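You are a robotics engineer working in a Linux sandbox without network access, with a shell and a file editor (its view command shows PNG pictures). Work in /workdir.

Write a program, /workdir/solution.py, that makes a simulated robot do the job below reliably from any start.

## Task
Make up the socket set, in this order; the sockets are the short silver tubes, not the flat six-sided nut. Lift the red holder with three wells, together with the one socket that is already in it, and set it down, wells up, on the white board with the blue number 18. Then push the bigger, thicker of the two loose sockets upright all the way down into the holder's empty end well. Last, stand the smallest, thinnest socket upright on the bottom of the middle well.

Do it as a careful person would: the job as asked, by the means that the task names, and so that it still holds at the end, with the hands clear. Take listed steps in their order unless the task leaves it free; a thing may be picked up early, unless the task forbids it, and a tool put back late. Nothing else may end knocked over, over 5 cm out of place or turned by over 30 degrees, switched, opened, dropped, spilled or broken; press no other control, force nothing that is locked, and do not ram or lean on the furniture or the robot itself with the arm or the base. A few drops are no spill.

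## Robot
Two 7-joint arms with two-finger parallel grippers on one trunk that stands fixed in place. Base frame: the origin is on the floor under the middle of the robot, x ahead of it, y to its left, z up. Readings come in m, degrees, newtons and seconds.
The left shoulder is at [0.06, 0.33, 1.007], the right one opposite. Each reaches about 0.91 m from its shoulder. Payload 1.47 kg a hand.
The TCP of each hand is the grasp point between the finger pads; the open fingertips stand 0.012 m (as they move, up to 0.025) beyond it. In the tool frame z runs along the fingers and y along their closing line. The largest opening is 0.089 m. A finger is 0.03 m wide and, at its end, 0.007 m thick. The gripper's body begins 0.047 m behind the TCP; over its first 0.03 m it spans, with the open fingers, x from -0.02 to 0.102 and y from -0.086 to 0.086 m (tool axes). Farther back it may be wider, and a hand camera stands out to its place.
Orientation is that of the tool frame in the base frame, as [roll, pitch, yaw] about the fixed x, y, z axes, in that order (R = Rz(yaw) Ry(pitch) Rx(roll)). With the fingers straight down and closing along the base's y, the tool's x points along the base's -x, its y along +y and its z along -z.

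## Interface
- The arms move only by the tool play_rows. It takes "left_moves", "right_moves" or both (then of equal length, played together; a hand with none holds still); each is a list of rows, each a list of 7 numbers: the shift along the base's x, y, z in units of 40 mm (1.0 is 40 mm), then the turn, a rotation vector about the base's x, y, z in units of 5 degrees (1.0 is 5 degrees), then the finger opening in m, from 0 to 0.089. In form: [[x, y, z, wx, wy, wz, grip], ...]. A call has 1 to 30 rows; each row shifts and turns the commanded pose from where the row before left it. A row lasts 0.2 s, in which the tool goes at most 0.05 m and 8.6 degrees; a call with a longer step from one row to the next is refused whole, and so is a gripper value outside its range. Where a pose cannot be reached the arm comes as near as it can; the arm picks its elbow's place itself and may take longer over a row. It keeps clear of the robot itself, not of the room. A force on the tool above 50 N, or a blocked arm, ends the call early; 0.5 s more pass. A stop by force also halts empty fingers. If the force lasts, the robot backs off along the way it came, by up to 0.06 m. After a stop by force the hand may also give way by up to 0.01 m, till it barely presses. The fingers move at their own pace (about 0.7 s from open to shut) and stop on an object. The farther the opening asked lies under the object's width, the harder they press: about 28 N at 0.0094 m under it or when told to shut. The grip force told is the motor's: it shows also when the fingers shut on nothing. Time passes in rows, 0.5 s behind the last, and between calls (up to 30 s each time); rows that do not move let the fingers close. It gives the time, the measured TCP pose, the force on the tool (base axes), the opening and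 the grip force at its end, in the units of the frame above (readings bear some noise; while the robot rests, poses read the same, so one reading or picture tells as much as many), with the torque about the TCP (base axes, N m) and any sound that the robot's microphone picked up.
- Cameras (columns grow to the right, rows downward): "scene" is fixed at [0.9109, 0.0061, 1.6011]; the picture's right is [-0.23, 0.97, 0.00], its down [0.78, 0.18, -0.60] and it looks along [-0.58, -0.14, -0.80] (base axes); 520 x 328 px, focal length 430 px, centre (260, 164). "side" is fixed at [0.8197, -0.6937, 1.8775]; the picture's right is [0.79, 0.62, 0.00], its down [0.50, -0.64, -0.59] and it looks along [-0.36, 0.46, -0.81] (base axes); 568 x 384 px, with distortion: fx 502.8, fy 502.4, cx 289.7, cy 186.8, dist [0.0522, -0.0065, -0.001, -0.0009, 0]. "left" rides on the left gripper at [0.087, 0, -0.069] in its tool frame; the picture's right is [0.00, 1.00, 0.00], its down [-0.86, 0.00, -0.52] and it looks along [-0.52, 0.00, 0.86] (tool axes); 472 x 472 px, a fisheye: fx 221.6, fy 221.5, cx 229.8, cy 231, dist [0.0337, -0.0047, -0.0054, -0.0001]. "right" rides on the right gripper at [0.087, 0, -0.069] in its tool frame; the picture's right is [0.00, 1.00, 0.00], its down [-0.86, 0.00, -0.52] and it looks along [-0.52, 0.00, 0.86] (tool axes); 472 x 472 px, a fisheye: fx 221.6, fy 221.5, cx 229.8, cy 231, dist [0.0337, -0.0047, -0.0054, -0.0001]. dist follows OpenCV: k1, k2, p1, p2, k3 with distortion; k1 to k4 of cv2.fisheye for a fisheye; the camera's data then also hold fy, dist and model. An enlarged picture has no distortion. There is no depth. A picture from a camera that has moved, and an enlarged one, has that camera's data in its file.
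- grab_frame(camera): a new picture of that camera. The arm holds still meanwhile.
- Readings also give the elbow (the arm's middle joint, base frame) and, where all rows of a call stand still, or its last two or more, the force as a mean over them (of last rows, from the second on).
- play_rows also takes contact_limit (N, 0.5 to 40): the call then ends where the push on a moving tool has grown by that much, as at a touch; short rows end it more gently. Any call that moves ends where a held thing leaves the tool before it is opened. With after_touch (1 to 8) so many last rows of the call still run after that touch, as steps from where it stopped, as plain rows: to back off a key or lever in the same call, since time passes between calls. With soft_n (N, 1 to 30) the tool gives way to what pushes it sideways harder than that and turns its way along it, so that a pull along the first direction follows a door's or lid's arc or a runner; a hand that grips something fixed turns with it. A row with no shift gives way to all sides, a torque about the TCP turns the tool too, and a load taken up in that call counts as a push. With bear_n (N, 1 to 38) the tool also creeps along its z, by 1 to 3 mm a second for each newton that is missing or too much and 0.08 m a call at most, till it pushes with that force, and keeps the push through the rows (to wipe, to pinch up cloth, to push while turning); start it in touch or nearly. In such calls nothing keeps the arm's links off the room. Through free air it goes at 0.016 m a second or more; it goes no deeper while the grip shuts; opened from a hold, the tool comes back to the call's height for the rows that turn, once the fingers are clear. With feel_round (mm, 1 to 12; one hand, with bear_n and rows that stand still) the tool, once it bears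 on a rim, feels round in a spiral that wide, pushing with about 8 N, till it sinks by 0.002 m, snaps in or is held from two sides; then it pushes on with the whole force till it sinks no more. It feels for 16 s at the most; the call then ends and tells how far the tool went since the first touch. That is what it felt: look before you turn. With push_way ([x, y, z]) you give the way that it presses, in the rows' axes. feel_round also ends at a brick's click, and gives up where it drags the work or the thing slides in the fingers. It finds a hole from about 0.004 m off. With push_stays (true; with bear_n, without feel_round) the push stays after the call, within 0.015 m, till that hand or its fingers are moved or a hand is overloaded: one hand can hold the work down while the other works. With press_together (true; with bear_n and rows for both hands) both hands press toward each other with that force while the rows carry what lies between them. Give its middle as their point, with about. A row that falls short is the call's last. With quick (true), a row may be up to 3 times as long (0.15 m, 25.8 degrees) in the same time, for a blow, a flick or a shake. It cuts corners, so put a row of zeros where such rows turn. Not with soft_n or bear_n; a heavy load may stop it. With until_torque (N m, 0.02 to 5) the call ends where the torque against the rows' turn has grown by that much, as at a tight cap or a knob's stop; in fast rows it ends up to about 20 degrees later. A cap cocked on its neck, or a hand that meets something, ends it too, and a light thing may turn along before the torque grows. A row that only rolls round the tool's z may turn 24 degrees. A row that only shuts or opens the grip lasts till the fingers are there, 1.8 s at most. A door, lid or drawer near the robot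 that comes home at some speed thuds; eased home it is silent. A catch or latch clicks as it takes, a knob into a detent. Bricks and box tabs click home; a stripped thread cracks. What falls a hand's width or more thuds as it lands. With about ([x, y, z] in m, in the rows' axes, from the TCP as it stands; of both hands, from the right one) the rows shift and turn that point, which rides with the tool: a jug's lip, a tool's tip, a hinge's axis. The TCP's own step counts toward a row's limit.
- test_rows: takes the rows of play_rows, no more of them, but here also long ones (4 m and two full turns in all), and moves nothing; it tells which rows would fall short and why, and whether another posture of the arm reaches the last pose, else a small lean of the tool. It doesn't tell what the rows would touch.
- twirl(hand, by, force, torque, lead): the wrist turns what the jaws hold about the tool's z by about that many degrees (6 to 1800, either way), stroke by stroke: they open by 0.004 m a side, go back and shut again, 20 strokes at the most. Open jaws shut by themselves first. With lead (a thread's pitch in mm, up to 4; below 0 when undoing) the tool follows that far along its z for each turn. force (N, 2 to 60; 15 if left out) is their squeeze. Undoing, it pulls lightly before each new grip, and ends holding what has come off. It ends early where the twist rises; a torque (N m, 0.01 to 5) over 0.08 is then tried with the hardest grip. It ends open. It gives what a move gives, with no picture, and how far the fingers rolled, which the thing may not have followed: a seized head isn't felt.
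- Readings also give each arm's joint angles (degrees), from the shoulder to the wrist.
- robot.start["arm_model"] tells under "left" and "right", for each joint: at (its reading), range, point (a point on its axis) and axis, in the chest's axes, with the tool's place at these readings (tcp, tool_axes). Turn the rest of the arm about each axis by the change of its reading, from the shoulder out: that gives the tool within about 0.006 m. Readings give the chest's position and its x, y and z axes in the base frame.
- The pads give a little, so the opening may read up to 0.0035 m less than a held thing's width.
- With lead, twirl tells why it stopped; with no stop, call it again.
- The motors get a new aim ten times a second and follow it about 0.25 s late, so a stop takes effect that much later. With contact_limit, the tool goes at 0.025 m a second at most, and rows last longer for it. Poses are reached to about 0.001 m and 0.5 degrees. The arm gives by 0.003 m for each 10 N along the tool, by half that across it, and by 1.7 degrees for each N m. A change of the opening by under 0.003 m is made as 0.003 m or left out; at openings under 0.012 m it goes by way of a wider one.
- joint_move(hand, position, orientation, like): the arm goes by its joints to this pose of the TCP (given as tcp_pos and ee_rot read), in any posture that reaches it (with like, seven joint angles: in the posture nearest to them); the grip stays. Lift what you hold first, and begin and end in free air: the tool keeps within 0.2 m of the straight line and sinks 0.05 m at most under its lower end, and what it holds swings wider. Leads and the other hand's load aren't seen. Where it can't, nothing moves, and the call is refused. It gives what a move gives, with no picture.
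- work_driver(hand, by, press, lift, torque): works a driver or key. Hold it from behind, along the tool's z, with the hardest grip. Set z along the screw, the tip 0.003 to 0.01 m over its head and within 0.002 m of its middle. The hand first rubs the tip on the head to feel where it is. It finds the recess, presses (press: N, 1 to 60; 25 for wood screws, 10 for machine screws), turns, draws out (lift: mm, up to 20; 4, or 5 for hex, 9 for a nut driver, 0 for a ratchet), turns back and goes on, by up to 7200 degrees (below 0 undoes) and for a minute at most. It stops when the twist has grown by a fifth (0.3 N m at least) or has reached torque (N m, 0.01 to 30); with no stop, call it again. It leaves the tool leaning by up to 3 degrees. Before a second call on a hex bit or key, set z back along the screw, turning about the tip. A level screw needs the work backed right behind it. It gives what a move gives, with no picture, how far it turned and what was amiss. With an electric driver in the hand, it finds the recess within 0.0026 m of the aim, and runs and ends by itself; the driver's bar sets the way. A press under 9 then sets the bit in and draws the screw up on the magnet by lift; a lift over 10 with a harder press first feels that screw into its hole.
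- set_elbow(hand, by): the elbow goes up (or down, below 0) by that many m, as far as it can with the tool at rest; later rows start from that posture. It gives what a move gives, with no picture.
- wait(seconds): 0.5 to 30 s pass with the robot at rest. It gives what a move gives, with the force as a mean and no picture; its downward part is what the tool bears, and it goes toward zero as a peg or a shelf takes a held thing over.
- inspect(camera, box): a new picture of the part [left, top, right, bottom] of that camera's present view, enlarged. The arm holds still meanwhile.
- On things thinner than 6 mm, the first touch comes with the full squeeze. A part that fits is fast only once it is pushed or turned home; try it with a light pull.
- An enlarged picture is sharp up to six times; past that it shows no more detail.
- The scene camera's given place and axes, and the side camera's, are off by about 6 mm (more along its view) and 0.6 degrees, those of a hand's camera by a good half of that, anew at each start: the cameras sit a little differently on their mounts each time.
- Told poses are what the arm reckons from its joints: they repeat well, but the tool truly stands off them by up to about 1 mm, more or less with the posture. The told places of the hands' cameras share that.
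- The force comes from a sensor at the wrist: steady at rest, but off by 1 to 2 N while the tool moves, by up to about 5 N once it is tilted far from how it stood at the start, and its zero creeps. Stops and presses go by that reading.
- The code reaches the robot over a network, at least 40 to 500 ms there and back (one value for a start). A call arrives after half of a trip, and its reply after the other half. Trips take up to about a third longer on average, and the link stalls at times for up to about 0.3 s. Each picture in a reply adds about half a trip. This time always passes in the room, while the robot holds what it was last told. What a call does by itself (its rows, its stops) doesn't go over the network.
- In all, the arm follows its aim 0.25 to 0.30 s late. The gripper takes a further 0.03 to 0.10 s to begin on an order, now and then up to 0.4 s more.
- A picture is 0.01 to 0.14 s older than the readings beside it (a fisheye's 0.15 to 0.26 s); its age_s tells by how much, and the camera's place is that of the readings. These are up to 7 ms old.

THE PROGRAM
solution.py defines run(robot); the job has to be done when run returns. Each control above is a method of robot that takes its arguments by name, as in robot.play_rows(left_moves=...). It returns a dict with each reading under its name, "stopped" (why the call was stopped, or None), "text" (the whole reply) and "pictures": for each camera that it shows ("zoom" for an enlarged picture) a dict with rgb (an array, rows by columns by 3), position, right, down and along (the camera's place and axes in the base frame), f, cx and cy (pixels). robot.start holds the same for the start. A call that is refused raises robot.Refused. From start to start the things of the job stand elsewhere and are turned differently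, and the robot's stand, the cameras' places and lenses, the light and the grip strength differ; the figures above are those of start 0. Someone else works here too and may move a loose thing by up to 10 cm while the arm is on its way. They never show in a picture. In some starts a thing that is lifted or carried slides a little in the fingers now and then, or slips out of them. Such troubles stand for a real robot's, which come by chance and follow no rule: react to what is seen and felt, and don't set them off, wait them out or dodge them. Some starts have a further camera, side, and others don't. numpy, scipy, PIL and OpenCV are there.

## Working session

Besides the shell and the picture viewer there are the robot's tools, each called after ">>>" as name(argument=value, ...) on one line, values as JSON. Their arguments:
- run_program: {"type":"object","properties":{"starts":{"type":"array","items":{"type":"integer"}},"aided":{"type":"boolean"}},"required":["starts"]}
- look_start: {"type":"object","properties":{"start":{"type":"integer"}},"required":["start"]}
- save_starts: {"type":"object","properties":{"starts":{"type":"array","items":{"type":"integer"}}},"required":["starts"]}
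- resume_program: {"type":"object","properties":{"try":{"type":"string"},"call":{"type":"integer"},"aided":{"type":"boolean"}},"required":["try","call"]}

Start 0 reads:
clock: 0.0
left_tcp_pos: [0.4386, 0.1489, 1.001]
left_ee_rot: [180.0, 0.0, -179.9]
left_contact_force: [0.0, 0.0, 0.0]
left_moment: [0.0, 0.0, 0.0]
left_gripper_width: 0.0889
left_grip_force: 0.0
left_joint angles: [39.7, -11.0, -13.2, 122.7, -2.7, 68.0, -152.1]
left_elbow: [0.0632, 0.3429, 1.304]
right_tcp_pos: [0.3491, -0.1776, 1.1008]
right_ee_rot: [179.9, 0.1, -179.9]
right_contact_force: [0.0, 0.0, 0.0]
right_moment: [0.0, 0.0, 0.0]
right_gripper_width: 0.0889
right_grip_force: 0.1
right_joint angles: [62.7, -32.9, -24.6, 121.6, -13.0, 88.7, -138.1]
right_elbow: [0.025, -0.446, 1.2789]
chest position: [0.0, 0.0001, 1.007]
chest axes: [[1.0, 0.0, 0.0], [0.0, 1.0, 0.0], [0.0, 0.0, 1.0]]
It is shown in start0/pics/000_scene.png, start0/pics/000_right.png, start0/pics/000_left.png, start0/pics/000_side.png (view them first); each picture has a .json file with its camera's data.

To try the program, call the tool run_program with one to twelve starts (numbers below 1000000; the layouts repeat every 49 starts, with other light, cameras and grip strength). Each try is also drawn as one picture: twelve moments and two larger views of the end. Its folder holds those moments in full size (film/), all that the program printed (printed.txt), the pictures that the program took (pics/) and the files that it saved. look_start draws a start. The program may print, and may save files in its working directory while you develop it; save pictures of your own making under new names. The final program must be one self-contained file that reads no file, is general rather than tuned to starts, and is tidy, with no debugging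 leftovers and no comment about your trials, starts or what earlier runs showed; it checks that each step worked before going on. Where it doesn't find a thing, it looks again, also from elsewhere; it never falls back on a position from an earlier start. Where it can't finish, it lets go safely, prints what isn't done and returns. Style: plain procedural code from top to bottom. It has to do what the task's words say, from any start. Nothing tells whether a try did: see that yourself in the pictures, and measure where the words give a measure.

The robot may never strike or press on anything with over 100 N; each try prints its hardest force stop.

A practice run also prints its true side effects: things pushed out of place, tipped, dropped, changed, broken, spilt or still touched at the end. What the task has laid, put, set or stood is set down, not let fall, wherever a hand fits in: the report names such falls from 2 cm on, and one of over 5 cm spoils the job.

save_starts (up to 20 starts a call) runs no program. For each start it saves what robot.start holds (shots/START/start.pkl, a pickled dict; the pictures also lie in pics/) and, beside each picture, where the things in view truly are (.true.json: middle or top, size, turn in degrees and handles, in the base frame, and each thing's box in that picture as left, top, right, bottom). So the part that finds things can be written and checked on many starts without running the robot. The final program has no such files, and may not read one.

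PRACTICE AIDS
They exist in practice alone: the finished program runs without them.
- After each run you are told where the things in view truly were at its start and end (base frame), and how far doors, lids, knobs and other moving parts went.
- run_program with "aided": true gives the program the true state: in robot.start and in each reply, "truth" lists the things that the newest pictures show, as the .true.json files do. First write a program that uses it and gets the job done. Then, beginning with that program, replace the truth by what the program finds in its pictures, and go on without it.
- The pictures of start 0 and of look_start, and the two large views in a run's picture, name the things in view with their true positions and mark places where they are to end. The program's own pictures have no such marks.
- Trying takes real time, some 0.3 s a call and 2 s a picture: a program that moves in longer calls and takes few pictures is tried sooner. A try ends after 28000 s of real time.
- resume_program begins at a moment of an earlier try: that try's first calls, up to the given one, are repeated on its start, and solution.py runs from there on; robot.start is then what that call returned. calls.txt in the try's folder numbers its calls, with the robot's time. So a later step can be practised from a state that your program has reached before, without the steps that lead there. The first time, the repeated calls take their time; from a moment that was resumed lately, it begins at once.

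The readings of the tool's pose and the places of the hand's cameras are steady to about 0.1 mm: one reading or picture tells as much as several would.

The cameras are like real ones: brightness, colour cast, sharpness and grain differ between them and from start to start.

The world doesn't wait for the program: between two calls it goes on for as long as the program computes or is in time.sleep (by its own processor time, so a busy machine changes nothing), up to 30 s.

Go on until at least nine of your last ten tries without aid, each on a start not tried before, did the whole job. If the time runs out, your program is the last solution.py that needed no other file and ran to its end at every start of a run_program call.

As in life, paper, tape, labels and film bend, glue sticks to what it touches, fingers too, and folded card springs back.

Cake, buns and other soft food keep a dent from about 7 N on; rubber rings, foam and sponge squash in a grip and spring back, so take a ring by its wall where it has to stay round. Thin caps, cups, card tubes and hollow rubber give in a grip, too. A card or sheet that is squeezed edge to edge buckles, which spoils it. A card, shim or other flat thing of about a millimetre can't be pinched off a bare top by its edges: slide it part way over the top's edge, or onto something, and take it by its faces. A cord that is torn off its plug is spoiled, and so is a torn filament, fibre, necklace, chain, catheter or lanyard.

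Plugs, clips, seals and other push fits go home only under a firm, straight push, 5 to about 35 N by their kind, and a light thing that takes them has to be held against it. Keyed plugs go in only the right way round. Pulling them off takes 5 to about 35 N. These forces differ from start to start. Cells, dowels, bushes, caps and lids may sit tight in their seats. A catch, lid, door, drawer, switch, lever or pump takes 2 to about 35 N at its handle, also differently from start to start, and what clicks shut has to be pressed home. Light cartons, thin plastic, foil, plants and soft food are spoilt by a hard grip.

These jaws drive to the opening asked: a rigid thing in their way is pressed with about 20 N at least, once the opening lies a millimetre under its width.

```bash
cd /workdir; ls -laR . | head -50; cat start0/pics/*.json | head -150; nproc; python3 -c "import numpy, scipy, cv2, PIL; print(numpy.__version__, scipy.__version__, cv2.__version__, PIL.__version__)"
```

```text
.:
total 16
drwxr-xr-x  4 agent agent 4096 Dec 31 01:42 .
drwxr-xr-x 22 root  root  4096 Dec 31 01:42 ..
drwxr-xr-x  2 agent agent 4096 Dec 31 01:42 pics
drwxr-xr-x  3 agent agent 4096 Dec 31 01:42 start0

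./pics:
total 8
drwxr-xr-x 2 agent agent 4096 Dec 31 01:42 .
drwxr-xr-x 4 agent agent 4096 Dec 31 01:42 ..

./start0:
total 12
drwxr-xr-x 3 agent agent 4096 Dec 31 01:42 .
drwxr-xr-x 4 agent agent 4096 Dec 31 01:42 ..
drwxr-xr-x 2 agent agent 4096 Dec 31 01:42 pics

./start0/pics:
total 1312
drwxr-xr-x 2 agent agent   4096 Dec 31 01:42 .
drwxr-xr-x 3 agent agent   4096 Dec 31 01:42 ..
-rw-r--r-- 1 agent agent    274 Jan  1  1970 000_left.json
-rw-r--r-- 1 agent agent 339477 Jan  1  1970 000_left.png
-rw-r--r-- 1 agent agent    273 Jan  1  1970 000_right.json
-rw-r--r-- 1 agent agent 320653 Jan  1  1970 000_right.png
-rw-r--r-- 1 agent agent    194 Jan  1  1970 000_scene.json
-rw-r--r-- 1 agent agent 305991 Jan  1  1970 000_scene.png
-rw-r--r-- 1 agent agent    277 Jan  1  1970 000_side.json
-rw-r--r-- 1 agent agent 345972 Jan  1  1970 000_side.png
{"position": [0.3533, 0.1476, 1.0698], "right": [-0.0022, 1.0, -0.0013], "down": [0.8563, 0.0026, 0.5165], "along": [0.5165, 0.0001, -0.8563], "f": 221.6, "cx": 229.8, "cy": 231.0, "fy": 221.5, "dist": [0.0337, -0.0047, -0.0054, -0.0001], "model": "fisheye", "age_s": 0.237}{"position": [0.263, -0.1781, 1.1699], "right": [-0.0019, 1.0, 0.0005], "down": [0.8556, 0.0013, 0.5176], "along": [0.5176, 0.0014, -0.8556], "f": 221.6, "cx": 229.8, "cy": 231.0, "fy": 221.5, "dist": [0.0337, -0.0047, -0.0054, -0.0001], "model": "fisheye", "age_s": 0.225}{"position": [0.9109, 0.0061, 1.6011], "right": [-0.2302, 0.9732, 0.0], "down": [0.7814, 0.1848, -0.596], "along": [-0.58, -0.1372, -0.803], "f": 430.4, "cx": 260.0, "cy": 164.0, "age_s": 0.084}{"position": [0.8197, -0.6937, 1.8775], "right": [0.7852, 0.6193, 0.0], "down": [0.5015, -0.6359, -0.5866], "along": [-0.3633, 0.4606, -0.8098], "f": 502.8, "cx": 289.7, "cy": 186.8, "fy": 502.4, "dist":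 [0.0522, -0.0065, -0.001, -0.0009, 0], "model": "radial", "age_s": 0.099}2
2.3.5 1.16.1 4.12.0 12.3.0
```

View /workdir/start0/pics/000_scene.png

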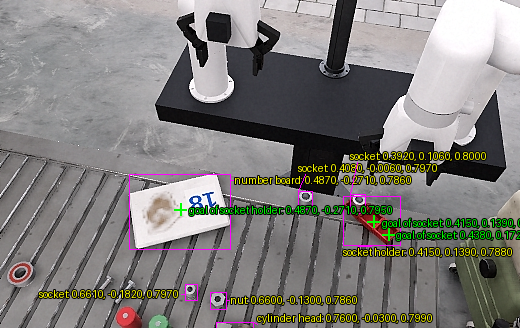

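View /workdir/start0/pics/000_side.png

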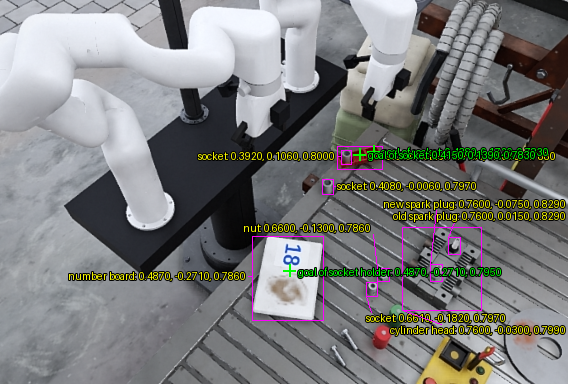

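View /workdir/start0/pics/000_left.png

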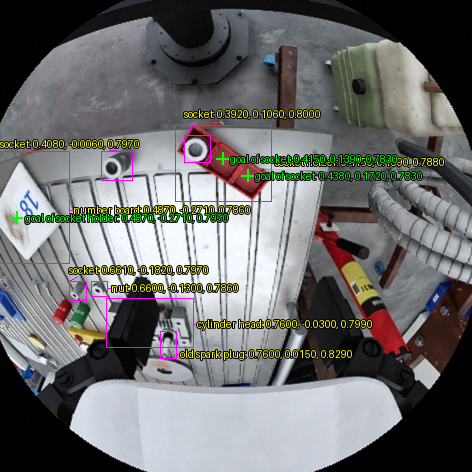

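View /workdir/start0/pics/000_right.png

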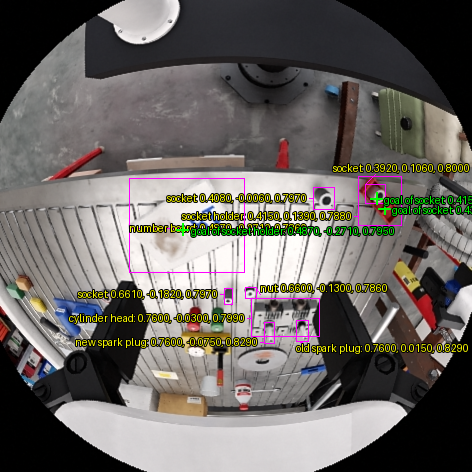

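>>> save_starts(starts=[0,1,2,3,4,5,6,7,8,9,10,11,12,13,14,15,16,17,18,19])

```text
shots/0: start.pkl, pics/000_scene.true.json, pics/000_right.true.json, pics/000_left.true.json, pics/000_side.true.json
shots/1: start.pkl, pics/000_scene.true.json, pics/000_right.true.json, pics/000_left.true.json, pics/000_side.true.json
shots/2: start.pkl, pics/000_scene.true.json, pics/000_right.true.json, pics/000_left.true.json, pics/000_side.true.json
shots/3: start.pkl, pics/000_scene.true.json, pics/000_right.true.json, pics/000_left.true.json, pics/000_side.true.json
shots/4: start.pkl, pics/000_scene.true.json, pics/000_right.true.json, pics/000_left.true.json, pics/000_side.true.json
shots/5: start.pkl, pics/000_scene.true.json, pics/000_right.true.json, pics/000_left.true.json, pics/000_side.true.json
shots/6: start.pkl, pics/000_scene.true.json, pics/000_right.true.json, pics/000_left.true.json, pics/000_side.true.json
shots/7: start.pkl, pics/000_scene.true.json, pics/000_right.true.json, pics/000_left.true.json, pics/000_side.true.json
shots/8: start.pkl, pics/000_scene.true.json, pics/000_right.true.json, pics/000_left.true.json, pics/000_side.true.json
shots/9: start.pkl, pics/000_scene.true.json, pics/000_right.true.json, pics/000_left.true.json, pics/000_side.true.json
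shots/10: start.pkl, pics/000_scene.true.json, pics/000_right.true.json, pics/000_left.true.json, pics/000_side.true.json
shots/11: start.pkl, pics/000_scene.true.json, pics/000_right.true.json, pics/000_left.true.json, pics/000_side.true.json
shots/12: start.pkl, pics/000_scene.true.json, pics/000_right.true.json, pics/000_left.true.json, pics/000_side.true.json
shots/13: start.pkl, pics/000_scene.true.json, pics/000_right.true.json, pics/000_left.true.json, pics/000_side.true.json
shots/14: start.pkl, pics/000_scene.true.json, pics/000_right.true.json, pics/000_left.true.json, pics/000_side.true.json
shots/15: start.pkl, pics/000_scene.true.json, pics/000_right.true.json, pics/000_left.true.json, pics/000_side.true.json
shots/16: start.pkl, pics/000_scene.true.json, pics/000_right.true.json, pics/000_left.true.json, pics/000_side.true.json
shots/17: start.pkl, pics/000_scene.true.json, pics/000_right.true.json, pics/000_left.true.json, pics/000_side.true.json
shots/18: start.pkl, pics/000_scene.true.json, pics/000_right.true.json, pics/000_left.true.json, pics/000_side.true.json
shots/19: start.pkl, pics/000_scene.true.json, pics/000_right.true.json, pics/000_left.true.json, pics/000_side.true.json
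```

```bash
cd /workdir; ls -R shots | head -40; cat shots/0/pics/*scene.true.json; free -g
```

```text
shots:
0
1
10
11
12
13
14
15
16
17
18
19
2
3
4
5
6
7
8
9

shots/0:
pics
start.pkl

shots/0/pics:
000_left.json
000_left.png
000_left.true.json
000_right.json
000_right.png
000_right.true.json
000_scene.json
000_scene.png
000_scene.true.json
000_side.json
000_side.png
000_side.true.json

{"time_s": 0.0, "things": [{"name": "socket holder", "centre": [0.415, 0.139, 0.788], "size": [0.04, 0.12, 0.016], "yaw": 145.0, "tilt": 0, "foot_top_z": [0.78, 0.796], "box": [343, 196, 400, 245]}, {"name": "number board", "centre": [0.487, -0.271, 0.786], "size": [0.2, 0.14, 0.012], "yaw": -60.0, "tilt": 0, "foot_top_z": [0.78, 0.792], "box": [129, 174, 230, 249]}, {"name": "socket", "centre": [0.408, -0.006, 0.797], "size": [0.026, 0.026, 0.034], "yaw": -176.0, "tilt": 0, "foot_top_z": [0.78, 0.814], "box": [298, 191, 312, 209]}, {"name": "near socket well", "top": [0.438, 0.172, 0.783], "size": [0.033, 0.033], "yaw": 145.0}, {"name": "socket", "centre": [0.661, -0.182, 0.797], "size": [0.018, 0.018, 0.034], "yaw": 93.0, "tilt": 0, "foot_top_z": [0.78, 0.814], "box": [185, 284, 197, 300]}, {"name": "middle socket well", "top": [0.415, 0.139, 0.783], "size": [0.033, 0.033], "yaw": 145.0}, {"name": "socket", "centre": [0.392, 0.106, 0.8], "size": [0.025, 0.025, 0.034], "yaw": 145.0, "tilt": 0, "foot_top_z": [0.783, 0.817], "box": [350, 194, 365, 213]}, {"name": "old spark plug", "centre": [0.76, 0.015, 0.829], "size": [0.02, 0.024, 0.066], "yaw": -90.0, "tilt": 0, "foot_top_z": [0.796, 0.862]}, {"name": "nut", "centre": [0.66, -0.13, 0.786], "size": [0.025, 0.029, 0.013], "yaw": -90.0, "tilt": 0, "foot_top_z": [0.78, 0.793], "box": [210, 292, 226, 309]}, {"name": "cylinder head", "centre":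 [0.76, -0.03, 0.799], "size": [0.17, 0.126, 0.038], "yaw": -90.0, "tilt": 0, "foot_top_z": [0.78, 0.818], "box": [216, 322, 253, 328]}, {"name": "new spark plug", "centre": [0.76, -0.075, 0.829], "size": [0.02, 0.024, 0.066], "yaw": -90.0, "tilt": 0, "foot_top_z": [0.796, 0.862]}]}               total        used        free      shared  buff/cache   available
Mem:               3           0           3           0           0           3
Swap:              0           0           0
```

>>> save_starts(starts=[20,21,22,23,24,25,26,27,28,29,30,31,32,33,34])

```text
shots/20: start.pkl, pics/000_scene.true.json, pics/000_right.true.json, pics/000_left.true.json, pics/000_side.true.json
shots/21: start.pkl, pics/000_scene.true.json, pics/000_right.true.json, pics/000_left.true.json, pics/000_side.true.json
shots/22: start.pkl, pics/000_scene.true.json, pics/000_right.true.json, pics/000_left.true.json, pics/000_side.true.json
shots/23: start.pkl, pics/000_scene.true.json, pics/000_right.true.json, pics/000_left.true.json, pics/000_side.true.json
shots/24: start.pkl, pics/000_scene.true.json, pics/000_right.true.json, pics/000_left.true.json, pics/000_side.true.json
shots/25: start.pkl, pics/000_scene.true.json, pics/000_right.true.json, pics/000_left.true.json, pics/000_side.true.json
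shots/26: start.pkl, pics/000_scene.true.json, pics/000_right.true.json, pics/000_left.true.json, pics/000_side.true.json
shots/27: start.pkl, pics/000_scene.true.json, pics/000_right.true.json, pics/000_left.true.json, pics/000_side.true.json
shots/28: start.pkl, pics/000_scene.true.json, pics/000_right.true.json, pics/000_left.true.json, pics/000_side.true.json
shots/29: start.pkl, pics/000_scene.true.json, pics/000_right.true.json, pics/000_left.true.json, pics/000_side.true.json
shots/30: start.pkl, pics/000_scene.true.json, pics/000_right.true.json, pics/000_left.true.json, pics/000_side.true.json
shots/31: start.pkl, pics/000_scene.true.json, pics/000_right.true.json, pics/000_left.true.json, pics/000_side.true.json
shots/32: start.pkl, pics/000_scene.true.json, pics/000_right.true.json, pics/000_left.true.json, pics/000_side.true.json
shots/33: start.pkl, pics/000_scene.true.json, pics/000_right.true.json, pics/000_left.true.json, pics/000_side.true.json
shots/34: start.pkl, pics/000_scene.true.json, pics/000_right.true.json, pics/000_left.true.json, pics/000_side.true.json
```

```bash
cd /workdir; mkdir -p dev; cat > dev/summ.py <<'E'
import json,glob,pickle,sys,numpy as np
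for s in sorted(int(p.split('/')[1]) for p in glob.glob('shots/*')):
    st=pickle.load(open(f'shots/{s}/start.pkl','rb'))
    th={}
    for f in glob.glob(f'shots/{s}/pics/*.true.json'):
        for t in json.load(open(f))['things']:
            th[(t['name'],tuple(t.get('centre',t.get('top'))))]=t
    print('==',s,list(st['pictures']),'L',st['left_tcp_pos'],'R',st['right_tcp_pos'],'chest',st['chest position'], 'scene',np.round(st['pictures']['scene']['position'],2))
    for k,t in sorted(th.items()):
        if 'spark' in k[0]: continue
        print('   ',k[0],k[1],t['size'],t['yaw'],t.get('foot_top_z'))
E
python3 dev/summ.py | head -120; python3 -c "
import pickle
s=pickle.load(open('shots/0/start.pkl','rb'))
for k,v in s.items():
    if k!='pictures': print(k,v)
for k,v in s['pictures'].items(): print(k,{a:b for a,b in v.items() if a!='rgb'})
"
```

```text
== 0 ['scene', 'right', 'left', 'side'] L [0.4386, 0.1489, 1.001] R [0.3491, -0.1776, 1.1008] chest [0.0, 0.0001, 1.007] scene [0.91 0.01 1.6 ]
    cylinder head (0.76, -0.03, 0.799) [0.17, 0.126, 0.038] -90.0 [0.78, 0.818]
    middle socket well (0.415, 0.139, 0.783) [0.033, 0.033] 145.0 None
    near socket well (0.438, 0.172, 0.783) [0.033, 0.033] 145.0 None
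    number board (0.487, -0.271, 0.786) [0.2, 0.14, 0.012] -60.0 [0.78, 0.792]
    nut (0.66, -0.13, 0.786) [0.025, 0.029, 0.013] -90.0 [0.78, 0.793]
    socket (0.392, 0.106, 0.8) [0.025, 0.025, 0.034] 145.0 [0.783, 0.817]
    socket (0.408, -0.006, 0.797) [0.026, 0.026, 0.034] -176.0 [0.78, 0.814]
    socket (0.661, -0.182, 0.797) [0.018, 0.018, 0.034] 93.0 [0.78, 0.814]
    socket holder (0.415, 0.139, 0.788) [0.04, 0.12, 0.016] 145.0 [0.78, 0.796]
== 1 ['scene', 'right', 'left', 'side'] L [0.4046, 0.2248, 1.059] R [0.381, -0.088, 1.0819] chest [0.0001, 0.0001, 1.0068] scene [ 0.95 -0.39  1.31]
    middle socket well (0.462, 0.183, 0.783) [0.033, 0.033] 130.0 None
    near socket well (0.493, 0.209, 0.783) [0.033, 0.033] 130.0 None
    number board (0.45, -0.136, 0.786) [0.2, 0.14, 0.012] 1.0 [0.78, 0.792]
    nut (0.66, -0.08, 0.786) [0.025, 0.029, 0.013] -90.0 [0.78, 0.793]
    socket (0.431, 0.157, 0.8) [0.025, 0.025, 0.034] 130.0 [0.783, 0.817]
    socket (0.435, 0.031, 0.797) [0.026, 0.026, 0.034] -145.0 [0.78, 0.814]
    socket (0.645, 0.126, 0.797) [0.018, 0.018, 0.034] -80.0 [0.78, 0.814]
    socket holder (0.462, 0.183, 0.788) [0.04, 0.12, 0.016] 130.0 [0.78, 0.796]
== 2 ['scene', 'right', 'left', 'side'] L [0.4563, 0.2776, 1.0349] R [0.4373, -0.1513, 1.023] chest [-0.0001, -0.0, 1.0071] scene [ 0.9  -0.63  1.85]
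    bolt (0.687, -0.353, 0.787) [0.016, 0.018, 0.046] 160.0 [0.777, 0.796]
    bolt (0.687, -0.308, 0.787) [0.016, 0.018, 0.046] 160.0 [0.777, 0.796]
    cylinder head (0.76, -0.03, 0.799) [0.17, 0.126, 0.038] -90.0 [0.78, 0.818]
    middle socket well (0.512, 0.221, 0.783) [0.033, 0.033] -160.0 None
    near socket well (0.498, 0.258, 0.783) [0.033, 0.033] -160.0 None
    number board (0.485, -0.231, 0.786) [0.2, 0.14, 0.012] -29.0 [0.78, 0.792]
    nut (0.66, -0.13, 0.786) [0.025, 0.029, 0.013] -90.0 [0.78, 0.793]
    socket (0.488, 0.113, 0.797) [0.026, 0.026, 0.034] 3.0 [0.78, 0.814]
    socket (0.526, 0.183, 0.8) [0.025, 0.025, 0.034] -160.0 [0.783, 0.817]
    socket (0.663, -0.193, 0.797) [0.018, 0.018, 0.034] -180.0 [0.78, 0.814]
    socket holder (0.512, 0.221, 0.788) [0.04, 0.12, 0.016] -160.0 [0.78, 0.796]
    torch battery (0.74, -0.27, 0.81) [0.031, 0.031, 0.06] -90.0 [0.78, 0.84]
    torch battery (0.74, -0.21, 0.81) [0.031, 0.031, 0.06] -90.0 [0.78, 0.84]
== 3 ['scene', 'right', 'left', 'side'] L [0.3891, 0.25, 1.0983] R [0.4765, -0.1229, 1.0153] chest [-0.0, 0.0, 1.0072] scene [ 0.94 -0.08  1.55]
    bolt (0.687, -0.353, 0.787) [0.016, 0.018, 0.046] 160.0 [0.777, 0.796]
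    bolt (0.687, -0.308, 0.787) [0.016, 0.018, 0.046] 160.0 [0.777, 0.796]
    cylinder head (0.76, -0.03, 0.799) [0.17, 0.126, 0.038] -90.0 [0.78, 0.818]
    middle socket well (0.443, 0.144, 0.783) [0.033, 0.033] 26.0 None
    near socket well (0.461, 0.108, 0.783) [0.033, 0.033] 26.0 None
    number board (0.548, -0.124, 0.786) [0.2, 0.14, 0.012] -98.0 [0.78, 0.792]
    nut (0.66, -0.13, 0.786) [0.025, 0.029, 0.013] -90.0 [0.78, 0.793]
    socket (0.425, 0.18, 0.8) [0.025, 0.025, 0.034] 26.0 [0.783, 0.817]
    socket (0.607, 0.026, 0.797) [0.026, 0.026, 0.034] -63.0 [0.78, 0.814]
    socket (0.633, 0.123, 0.797) [0.018, 0.018, 0.034] -5.0 [0.78, 0.814]
    socket holder (0.443, 0.144, 0.788) [0.04, 0.12, 0.016] 26.0 [0.78, 0.796]
    torch battery (0.74, -0.27, 0.81) [0.031, 0.031, 0.06] -90.0 [0.78, 0.84]
    torch battery (0.74, -0.21, 0.81) [0.031, 0.031, 0.06] -90.0 [0.78, 0.84]
== 4 ['scene', 'right', 'left', 'side'] L [0.428, 0.1764, 1.0428] R [0.438, -0.149, 1.0342] chest [-0.0001, -0.0002, 1.0068] scene [ 0.84 -0.98  1.64]
    bolt (0.637, -0.353, 0.787) [0.016, 0.018, 0.046] 160.0 [0.777, 0.796]
    bolt (0.637, -0.308, 0.787) [0.016, 0.018, 0.046] 160.0 [0.777, 0.796]
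    cylinder head (0.71, -0.03, 0.799) [0.17, 0.126, 0.038] -90.0 [0.78, 0.818]
    middle socket well (0.608, 0.156, 0.783) [0.033, 0.033] 52.0 None
    near socket well (0.64, 0.131, 0.783) [0.033, 0.033] 52.0 None
    number board (0.52, -0.324, 0.786) [0.2, 0.14, 0.012] 92.0 [0.78, 0.792]
    nut (0.61, -0.13, 0.786) [0.025, 0.029, 0.013] -90.0 [0.78, 0.793]
    socket (0.505, -0.016, 0.797) [0.026, 0.026, 0.034] 163.0 [0.78, 0.814]
    socket (0.576, 0.18, 0.8) [0.025, 0.025, 0.034] 52.0 [0.783, 0.817]
    socket (0.778, 0.098, 0.797) [0.018, 0.018, 0.034] 17.0 [0.78, 0.814]
    socket holder (0.608, 0.156, 0.788) [0.04, 0.12, 0.016] 52.0 [0.78, 0.796]
    torch battery (0.69, -0.27, 0.81) [0.031, 0.031, 0.06] -90.0 [0.78, 0.84]
    torch battery (0.69, -0.21, 0.81) [0.031, 0.031, 0.06] -90.0 [0.78, 0.84]
== 5 ['scene', 'right', 'left', 'side'] L [0.368, 0.2806, 1.0904] R [0.4508, -0.1035, 1.0262] chest [0.0, -0.0, 1.0071] scene [ 0.97 -0.03  1.47]
stopped None
text clock: 0.0
left_tcp_pos: [0.4386, 0.1489, 1.001]
left_ee_rot: [180.0, 0.0, -179.9]
left_contact_force: [0.0, 0.0, 0.0]
left_moment: [0.0, 0.0, 0.0]
left_gripper_width: 0.0889
left_grip_force: 0.0
left_joint angles: [39.7, -11.0, -13.2, 122.7, -2.7, 68.0, -152.1]
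left_elbow: [0.0632, 0.3429, 1.304]
right_tcp_pos: [0.3491, -0.1776, 1.1008]
right_ee_rot: [179.9, 0.1, -179.9]
right_contact_force: [0.0, 0.0, 0.0]
right_moment: [0.0, 0.0, 0.0]
right_gripper_width: 0.0889
right_grip_force: 0.1
right_joint angles: [62.7, -32.9, -24.6, 121.6, -13.0, 88.7, -138.1]
right_elbow: [0.025, -0.446, 1.2789]
chest position: [0.0, 0.0001, 1.007]
chest axes: [[1.0, 0.0, 0.0], [0.0, 1.0, 0.0], [0.0, 0.0, 1.0]]
clock 0.0
left_tcp_pos [0.4386, 0.1489, 1.001]
left_ee_rot [180.0, 0.0, -179.9]
left_contact_force [0.0, 0.0, 0.0]
left_moment [0.0, 0.0, 0.0]
left_gripper_width 0.0889
left_grip_force 0.0
left_joint angles [39.7, -11.0, -13.2, 122.7, -2.7, 68.0, -152.1]
left_elbow [0.0632, 0.3429, 1.304]
right_tcp_pos [0.3491, -0.1776, 1.1008]
right_ee_rot [179.9, 0.1, -179.9]
right_contact_force [0.0, 0.0, 0.0]
right_moment [0.0, 0.0, 0.0]
right_gripper_width 0.0889
right_grip_force 0.1
right_joint angles [62.7, -32.9, -24.6, 121.6, -13.0, 88.7, -138.1]
right_elbow [0.025, -0.446, 1.2789]
chest position [0.0, 0.0001, 1.007]
chest axes [[1.0, 0.0, 0.0], [0.0, 1.0, 0.0], [0.0, 0.0, 1.0]]
arm_model {'left': {'at': [39.74, -11.01, -13.16, 122.74, -2.66, 68.02, -152.09], 'range': [[-175.0, 175.0], [-116.0, 118.0], [-175.0, 175.0], [-3.0, 181.0], [-175.0, 175.0], [-95.0, 178.0], [-175.0, 175.0]], 'point': [[0.06, 0.33, 0.0], [0.06, 0.33, 0.0], [0.017, 0.3658, 0.2876], [0.0632, 0.3429, 0.2974], [0.3714, 0.1843, 0.2409], [0.3714, 0.1843, 0.2409], [0.4386, 0.1488, 0.1439]], 'axis': [[0.0, 0.0, -1.0], [0.6393, 0.7689, 0.0], [0.1469, -0.1221, -0.9816], [0.4508, 0.8916, -0.0435], [-0.82, 0.4328, 0.3744], [0.4666, 0.8845, -0.0005], [0.0003, 0.0004, 1.0]], 'slides': [False, False, False, False, False, False, False], 'tcp': [0.4385, 0.1488, -0.0059], 'tool_axes': [[-1.0, -0.0017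, 0.0003], [-0.0017, 1.0, -0.0004], [-0.0003, -0.0004, -1.0]]}, 'right': {'at': [62.73, -32.88, -24.59, 121.64, -13.04, 88.74, -138.13], 'range': [[-175.0, 175.0], [-116.0, 118.0], [-175.0, 175.0], [-3.0, 181.0], [-175.0, 175.0], [-95.0, 178.0], [-175.0, 175.0]], 'point': [[0.06, -0.33, 0.0], [0.06, -0.33, 0.0], [-0.0129, -0.4714, 0.2461], [0.0249, -0.4457, 0.272], [0.2924, -0.2287, 0.3405], [0.2924, -0.2287, 0.3405], [0.3489, -0.1778, 0.2436]], 'axis': [[0.0, 0.0, 1.0], [-0.8888, 0.4582, 0.0], [-0.2487, -0.4825, 0.8398], [-0.6481, 0.7273, 0.2259], [0.7433, 0.6686, -0.0203], [-0.6688, 0.7435, 0.0004], [0.0009, 0.0014, -1.0]], 'slides': [False, False, False, False, False, False, False], 'tcp': [0.3491, -0.1776, 0.0938], 'tool_axes': [[-1.0, -0.0018, -0.0009], [-0.0018, 1.0, 0.0014], [0.0009, 0.0014, -1.0]]}}
scene {'position': array([0.9109, 0.0061, 1.6011]), 'right': array([-0.2302,  0.9732,  0.    ]), 'down': array([ 0.7814,  0.1848, -0.596 ]), 'along': array([-0.58  , -0.1372, -0.803 ]), 'f': 430.4, 'cx': 260.0, 'cy': 164.0, 'age_s': 0.084}
right {'position': array([ 0.263 , -0.1781,  1.1699]), 'right': array([-1.9e-03,  1.0e+00,  5.0e-04]), 'down': array([0.8556, 0.0013, 0.5176]), 'along': array([ 0.5176,  0.0014, -0.8556]), 'f': 221.6, 'cx': 229.8, 'cy': 231.0, 'fy': 221.5, 'dist': array([ 0.0337, -0.0047, -0.0054, -0.0001]), 'model': 'fisheye', 'age_s': 0.225}
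left {'position': array([0.3533, 0.1476, 1.0698]), 'right': array([-0.0022,  1.    , -0.0013]), 'down': array([0.8563, 0.0026, 0.5165]), 'along': array([ 5.165e-01,  1.000e-04, -8.563e-01]), 'f': 221.6, 'cx': 229.8, 'cy': 231.0, 'fy': 221.5, 'dist': array([ 0.0337, -0.0047, -0.0054, -0.0001]), 'model': 'fisheye', 'age_s': 0.237}
side {'position': array([ 0.8197, -0.6937,  1.8775]), 'right': array([0.7852, 0.6193, 0.    ]), 'down': array([ 0.5015, -0.6359, -0.5866]), 'along': array([-0.3633,  0.4606, -0.8098]), 'f': 502.8, 'cx': 289.7, 'cy': 186.8, 'fy': 502.4, 'dist': array([ 0.0522, -0.0065, -0.001 , -0.0009,  0.    ]), 'model': 'radial', 'age_s': 0.099}Traceback (most recent call last):
  File "/workdir/dev/summ.py", line 11, in <module>
    print('   ',k[0],k[1],t['size'],t['yaw'],t.get('foot_top_z'))
                          ~^^^^^^^^
KeyError: 'size'
```

```bash
cd /workdir; cat > dev/summ.py <<'E'
import json,glob,pickle,sys,numpy as np
names=set()
for s in sorted(int(p.split('/')[1]) for p in glob.glob('shots/*')):
    st=pickle.load(open(f'shots/{s}/start.pkl','rb'))
    th={}
    for f in glob.glob(f'shots/{s}/pics/*.true.json'):
        for t in json.load(open(f))['things']:
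            th[(t['name'],tuple(t.get('centre',t.get('top',[]))))]=t
    o=f"{s:2d} n{len(st['pictures'])} "
    for k,t in sorted(th.items()):
        names.add((k[0],tuple(t.get('size',[]))))
        if k[0] in('socket','socket holder','number board','nut'):
            o+=f"| {k[0][-6:]} {t['size'][0]*1000:.0f} {k[1][0]:.2f},{k[1][1]:+.2f},{k[1][2]:.3f}"+(f" y{t['yaw']:.0f}" if k[0] in('socket holder','number board') else '')
    print(o)
for n in sorted(names): print(n)
E
python3 dev/summ.py
```

```text
 0 n4 |  board 200 0.49,-0.27,0.786 y-60| nut 25 0.66,-0.13,0.786| socket 25 0.39,+0.11,0.800| socket 26 0.41,-0.01,0.797| socket 18 0.66,-0.18,0.797| holder 40 0.41,+0.14,0.788 y145
 1 n4 |  board 200 0.45,-0.14,0.786 y1| nut 25 0.66,-0.08,0.786| socket 25 0.43,+0.16,0.800| socket 26 0.43,+0.03,0.797| socket 18 0.65,+0.13,0.797| holder 40 0.46,+0.18,0.788 y130
 2 n4 |  board 200 0.48,-0.23,0.786 y-29| nut 25 0.66,-0.13,0.786| socket 26 0.49,+0.11,0.797| socket 25 0.53,+0.18,0.800| socket 18 0.66,-0.19,0.797| holder 40 0.51,+0.22,0.788 y-160
 3 n4 |  board 200 0.55,-0.12,0.786 y-98| nut 25 0.66,-0.13,0.786| socket 25 0.42,+0.18,0.800| socket 26 0.61,+0.03,0.797| socket 18 0.63,+0.12,0.797| holder 40 0.44,+0.14,0.788 y26
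 4 n4 |  board 200 0.52,-0.32,0.786 y92| nut 25 0.61,-0.13,0.786| socket 26 0.51,-0.02,0.797| socket 25 0.58,+0.18,0.800| socket 18 0.78,+0.10,0.797| holder 40 0.61,+0.16,0.788 y52
 5 n4 |  board 200 0.40,-0.18,0.786 y82| nut 25 0.61,-0.08,0.786| socket 26 0.37,+0.11,0.797| socket 25 0.52,+0.16,0.800| socket 18 0.57,+0.09,0.797| holder 40 0.56,+0.15,0.788 y85
 6 n4 |  board 200 0.50,-0.17,0.786 y-167| nut 25 0.66,-0.13,0.786| socket 25 0.59,+0.18,0.800| socket 26 0.61,-0.02,0.797| socket 18 0.66,+0.08,0.797| holder 40 0.62,+0.16,0.788 y57
 7 n4 |  board 200 0.47,-0.12,0.786 y8| nut 25 0.61,-0.08,0.786| socket 25 0.50,+0.19,0.800| socket 26 0.59,+0.15,0.797| socket 18 0.62,-0.03,0.797| holder 40 0.50,+0.23,0.788 y180
 8 n4 |  board 200 0.46,-0.29,0.786 y-39| nut 25 0.61,-0.08,0.786| socket 26 0.39,+0.12,0.797| socket 25 0.41,+0.26,0.800| socket 18 0.59,+0.16,0.797| holder 40 0.45,+0.26,0.788 y88
 9 n4 |  board 200 0.38,-0.17,0.786 y-98| nut 25 0.56,-0.13,0.786| socket 26 0.29,+0.04,0.797| socket 25 0.43,+0.09,0.800| socket 18 0.78,-0.00,0.797| holder 40 0.40,+0.12,0.788 y-138
10 n4 |  board 200 0.50,-0.10,0.786 y-6| nut 25 0.71,-0.18,0.786| socket 25 0.50,+0.17,0.800| socket 26 0.67,-0.03,0.797| socket 18 0.90,-0.17,0.797| holder 40 0.54,+0.17,0.788 y98
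11 n4 |  board 200 0.48,-0.29,0.786 y113| nut 25 0.66,-0.18,0.786| socket 25 0.44,+0.10,0.800| socket 26 0.49,-0.06,0.797| socket 18 0.65,-0.24,0.797| holder 40 0.47,+0.12,0.788 y119
12 n4 |  board 200 0.41,-0.09,0.786 y158| nut 25 0.61,-0.08,0.786| socket 25 0.35,+0.14,0.800| socket 26 0.56,-0.07,0.797| socket 18 0.60,-0.01,0.797| holder 40 0.38,+0.10,0.788 y32
13 n4 |  board 200 0.44,-0.14,0.786 y-100| nut 25 0.66,-0.18,0.786| socket 26 0.38,+0.05,0.797| socket 18 0.85,-0.08,0.797| holder 40 0.67,+0.07,0.788 y93
14 n4 |  board 200 0.43,-0.25,0.786 y92| nut 25 0.56,-0.03,0.786| socket 26 0.32,+0.11,0.797| socket 25 0.40,+0.19,0.800| socket 18 0.76,+0.10,0.797| holder 40 0.41,+0.16,0.788 y22
15 n4 |  board 200 0.52,-0.35,0.786 y-11| nut 25 0.71,-0.13,0.786| socket 26 0.58,+0.00,0.797| socket 25 0.60,+0.10,0.800| socket 18 0.65,-0.04,0.797| holder 40 0.61,+0.14,0.788 y171
16 n4 |  board 200 0.47,-0.19,0.786 y-82| nut 25 0.61,-0.13,0.786| socket 25 0.50,+0.11,0.800| socket 26 0.56,-0.01,0.797| socket 18 0.63,+0.09,0.797| holder 40 0.50,+0.15,0.788 y178
17 n4 |  board 200 0.46,-0.32,0.786 y25| nut 25 0.66,-0.18,0.786| socket 26 0.49,+0.13,0.797| socket 25 0.63,+0.16,0.800| socket 18 0.86,-0.12,0.797| holder 40 0.65,+0.13,0.788 y38
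18 n4 |  board 200 0.57,-0.34,0.786 y-42| nut 25 0.71,-0.18,0.786| socket 25 0.56,+0.20,0.800| socket 26 0.60,+0.06,0.797| socket 18 0.84,-0.22,0.797| holder 40 0.52,+0.18,0.788 y-70
19 n4 |  board 200 0.55,-0.18,0.786 y-175| socket 26 0.48,+0.01,0.797| socket 25 0.59,+0.11,0.800| socket 18 0.72,+0.08,0.797| holder 40 0.55,+0.12,0.788 y-98
20 n4 |  board 200 0.56,-0.17,0.786 y22| nut 25 0.71,-0.13,0.786| socket 26 0.54,+0.12,0.797| socket 18 0.78,+0.17,0.797| holder 40 0.65,+0.23,0.788 y56
21 n4 |  board 200 0.55,-0.31,0.786 y76| nut 25 0.71,-0.13,0.786| socket 26 0.53,-0.01,0.797| socket 25 0.55,+0.23,0.800| socket 18 0.85,+0.10,0.797| holder 40 0.52,+0.25,0.788 y-122
22 n4 |  board 200 0.53,-0.29,0.786 y31| nut 25 0.71,-0.13,0.786| socket 26 0.52,+0.00,0.797| socket 25 0.55,+0.20,0.800| socket 18 0.70,-0.20,0.797| holder 40 0.59,+0.19,0.788 y75
23 n4 |  board 200 0.43,-0.29,0.786 y104| nut 25 0.66,-0.13,0.786| socket 25 0.52,+0.19,0.800| socket 26 0.60,+0.04,0.797| socket 18 0.70,-0.21,0.797| holder 40 0.53,+0.15,0.788 y17
24 n4 |  board 200 0.55,-0.29,0.786 y79| nut 25 0.71,-0.13,0.786| socket 25 0.46,+0.20,0.800| socket 26 0.53,+0.02,0.797| socket 18 0.66,-0.14,0.797| holder 40 0.50,+0.20,0.788 y99
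25 n4 |  board 200 0.45,-0.15,0.786 y90| nut 25 0.61,-0.08,0.786| socket 26 0.36,+0.11,0.797| socket 25 0.42,+0.21,0.800| socket 18 0.82,+0.01,0.797| holder 40 0.39,+0.23,0.788 y-112
26 n4 |  board 200 0.59,-0.11,0.786 y-84| nut 25 0.71,-0.13,0.786| socket 26 0.61,+0.04,0.797| socket 18 0.83,-0.16,0.797| holder 40 0.82,+0.16,0.788 y66
27 n4 |  board 200 0.54,-0.32,0.786 y97| nut 25 0.66,-0.18,0.786| socket 26 0.42,-0.03,0.797| socket 25 0.55,+0.10,0.800| socket 18 0.64,-0.09,0.797| holder 40 0.59,+0.10,0.788 y87
28 n4 |  board 200 0.44,-0.19,0.786 y-179| nut 25 0.66,-0.13,0.786| socket 26 0.43,-0.06,0.797| socket 25 0.63,+0.14,0.800| socket 18 0.69,-0.22,0.797| holder 40 0.66,+0.16,0.788 y131
29 n4 |  board 200 0.46,-0.36,0.786 y98| nut 25 0.66,-0.13,0.786| socket 26 0.40,+0.09,0.797| socket 25 0.58,+0.21,0.800| socket 18 0.78,-0.19,0.797| holder 40 0.54,+0.20,0.788 y-87
30 n4 |  board 200 0.50,-0.33,0.786 y109| socket 26 0.52,-0.08,0.797| socket 25 0.60,+0.24,0.800| socket 18 0.72,+0.08,0.797| holder 40 0.64,+0.25,0.788 y97
31 n4 |  board 200 0.55,-0.39,0.786 y9| socket 26 0.51,+0.06,0.797| socket 25 0.66,+0.20,0.800| socket 18 0.71,-0.23,0.797| holder 40 0.70,+0.18,0.788 y60
32 n4 |  board 200 0.58,-0.36,0.786 y-91| nut 25 0.71,-0.13,0.786| socket 26 0.43,+0.07,0.797| socket 18 0.75,-0.16,0.797| holder 40 0.69,+0.12,0.788 y-9
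33 n4 |  board 200 0.57,-0.24,0.786 y-173| nut 25 0.71,-0.18,0.786| socket 26 0.57,-0.05,0.797| socket 25 0.66,+0.05,0.800| socket 18 0.71,-0.12,0.797| holder 40 0.62,+0.07,0.788 y-129
34 n4 |  board 200 0.49,-0.22,0.786 y155| nut 25 0.66,-0.13,0.786| socket 25 0.45,+0.15,0.800| socket 26 0.55,+0.00,0.797| socket 18 0.65,+0.13,0.797| holder 40 0.45,+0.19,0.788 y-178
('battery tester contact arm', ())
('battery tester test button', ())
('bolt', (0.016, 0.018, 0.046))
('coiled vacuum hose', (0.478, 0.222, 0.55))
('crane boom', ())
('crane pump lever', ())
('cylinder head', (0.17, 0.126, 0.038))
('dry ball bearing', (0.044, 0.044, 0.014))
('middle socket well', (0.033, 0.033))
('near socket well', (0.033, 0.033))
('new spark plug', (0.02, 0.024, 0.066))
('number board', (0.2, 0.14, 0.012))
('nut', (0.025, 0.029, 0.013))
('old spark plug', (0.02, 0.024, 0.066))
('socket', (0.018, 0.018, 0.034))
('socket', (0.025, 0.025, 0.034))
('socket', (0.026, 0.026, 0.034))
('socket holder', (0.04, 0.12, 0.016))
('torch battery', (0.031, 0.031, 0.06))
('workshop vacuum switch', ())
```

```bash
cd /workdir; cat > dev/mont.py <<'E'
import pickle,numpy as np,cv2,sys
cam=sys.argv[1]; ss=range(int(sys.argv[2]),int(sys.argv[3])); cols=int(sys.argv[4])
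ims=[]
for s in ss:
    st=pickle.load(open(f'shots/{s}/start.pkl','rb'))
    if cam not in st['pictures']: continue
    im=st['pictures'][cam]['rgb'][:,:,::-1].copy()
    cv2.putText(im,str(s),(5,20),0,0.7,(0,255,255),2); ims.append(im)
H=max(i.shape[0] for i in ims);W=max(i.shape[1] for i in ims)
rows=(len(ims)+cols-1)//cols
M=np.zeros((rows*H,cols*W,3),np.uint8)
for k,i in enumerate(ims): M[k//cols*H:k//cols*H+i.shape[0],k%cols*W:k%cols*W+i.shape[1]]=i
cv2.imwrite(sys.argv[5],M)
E
python3 dev/mont.py scene 0 12 3 dev/m1.png; python3 dev/mont.py left 0 12 4 dev/m2.png
```

```text
(no output)
```

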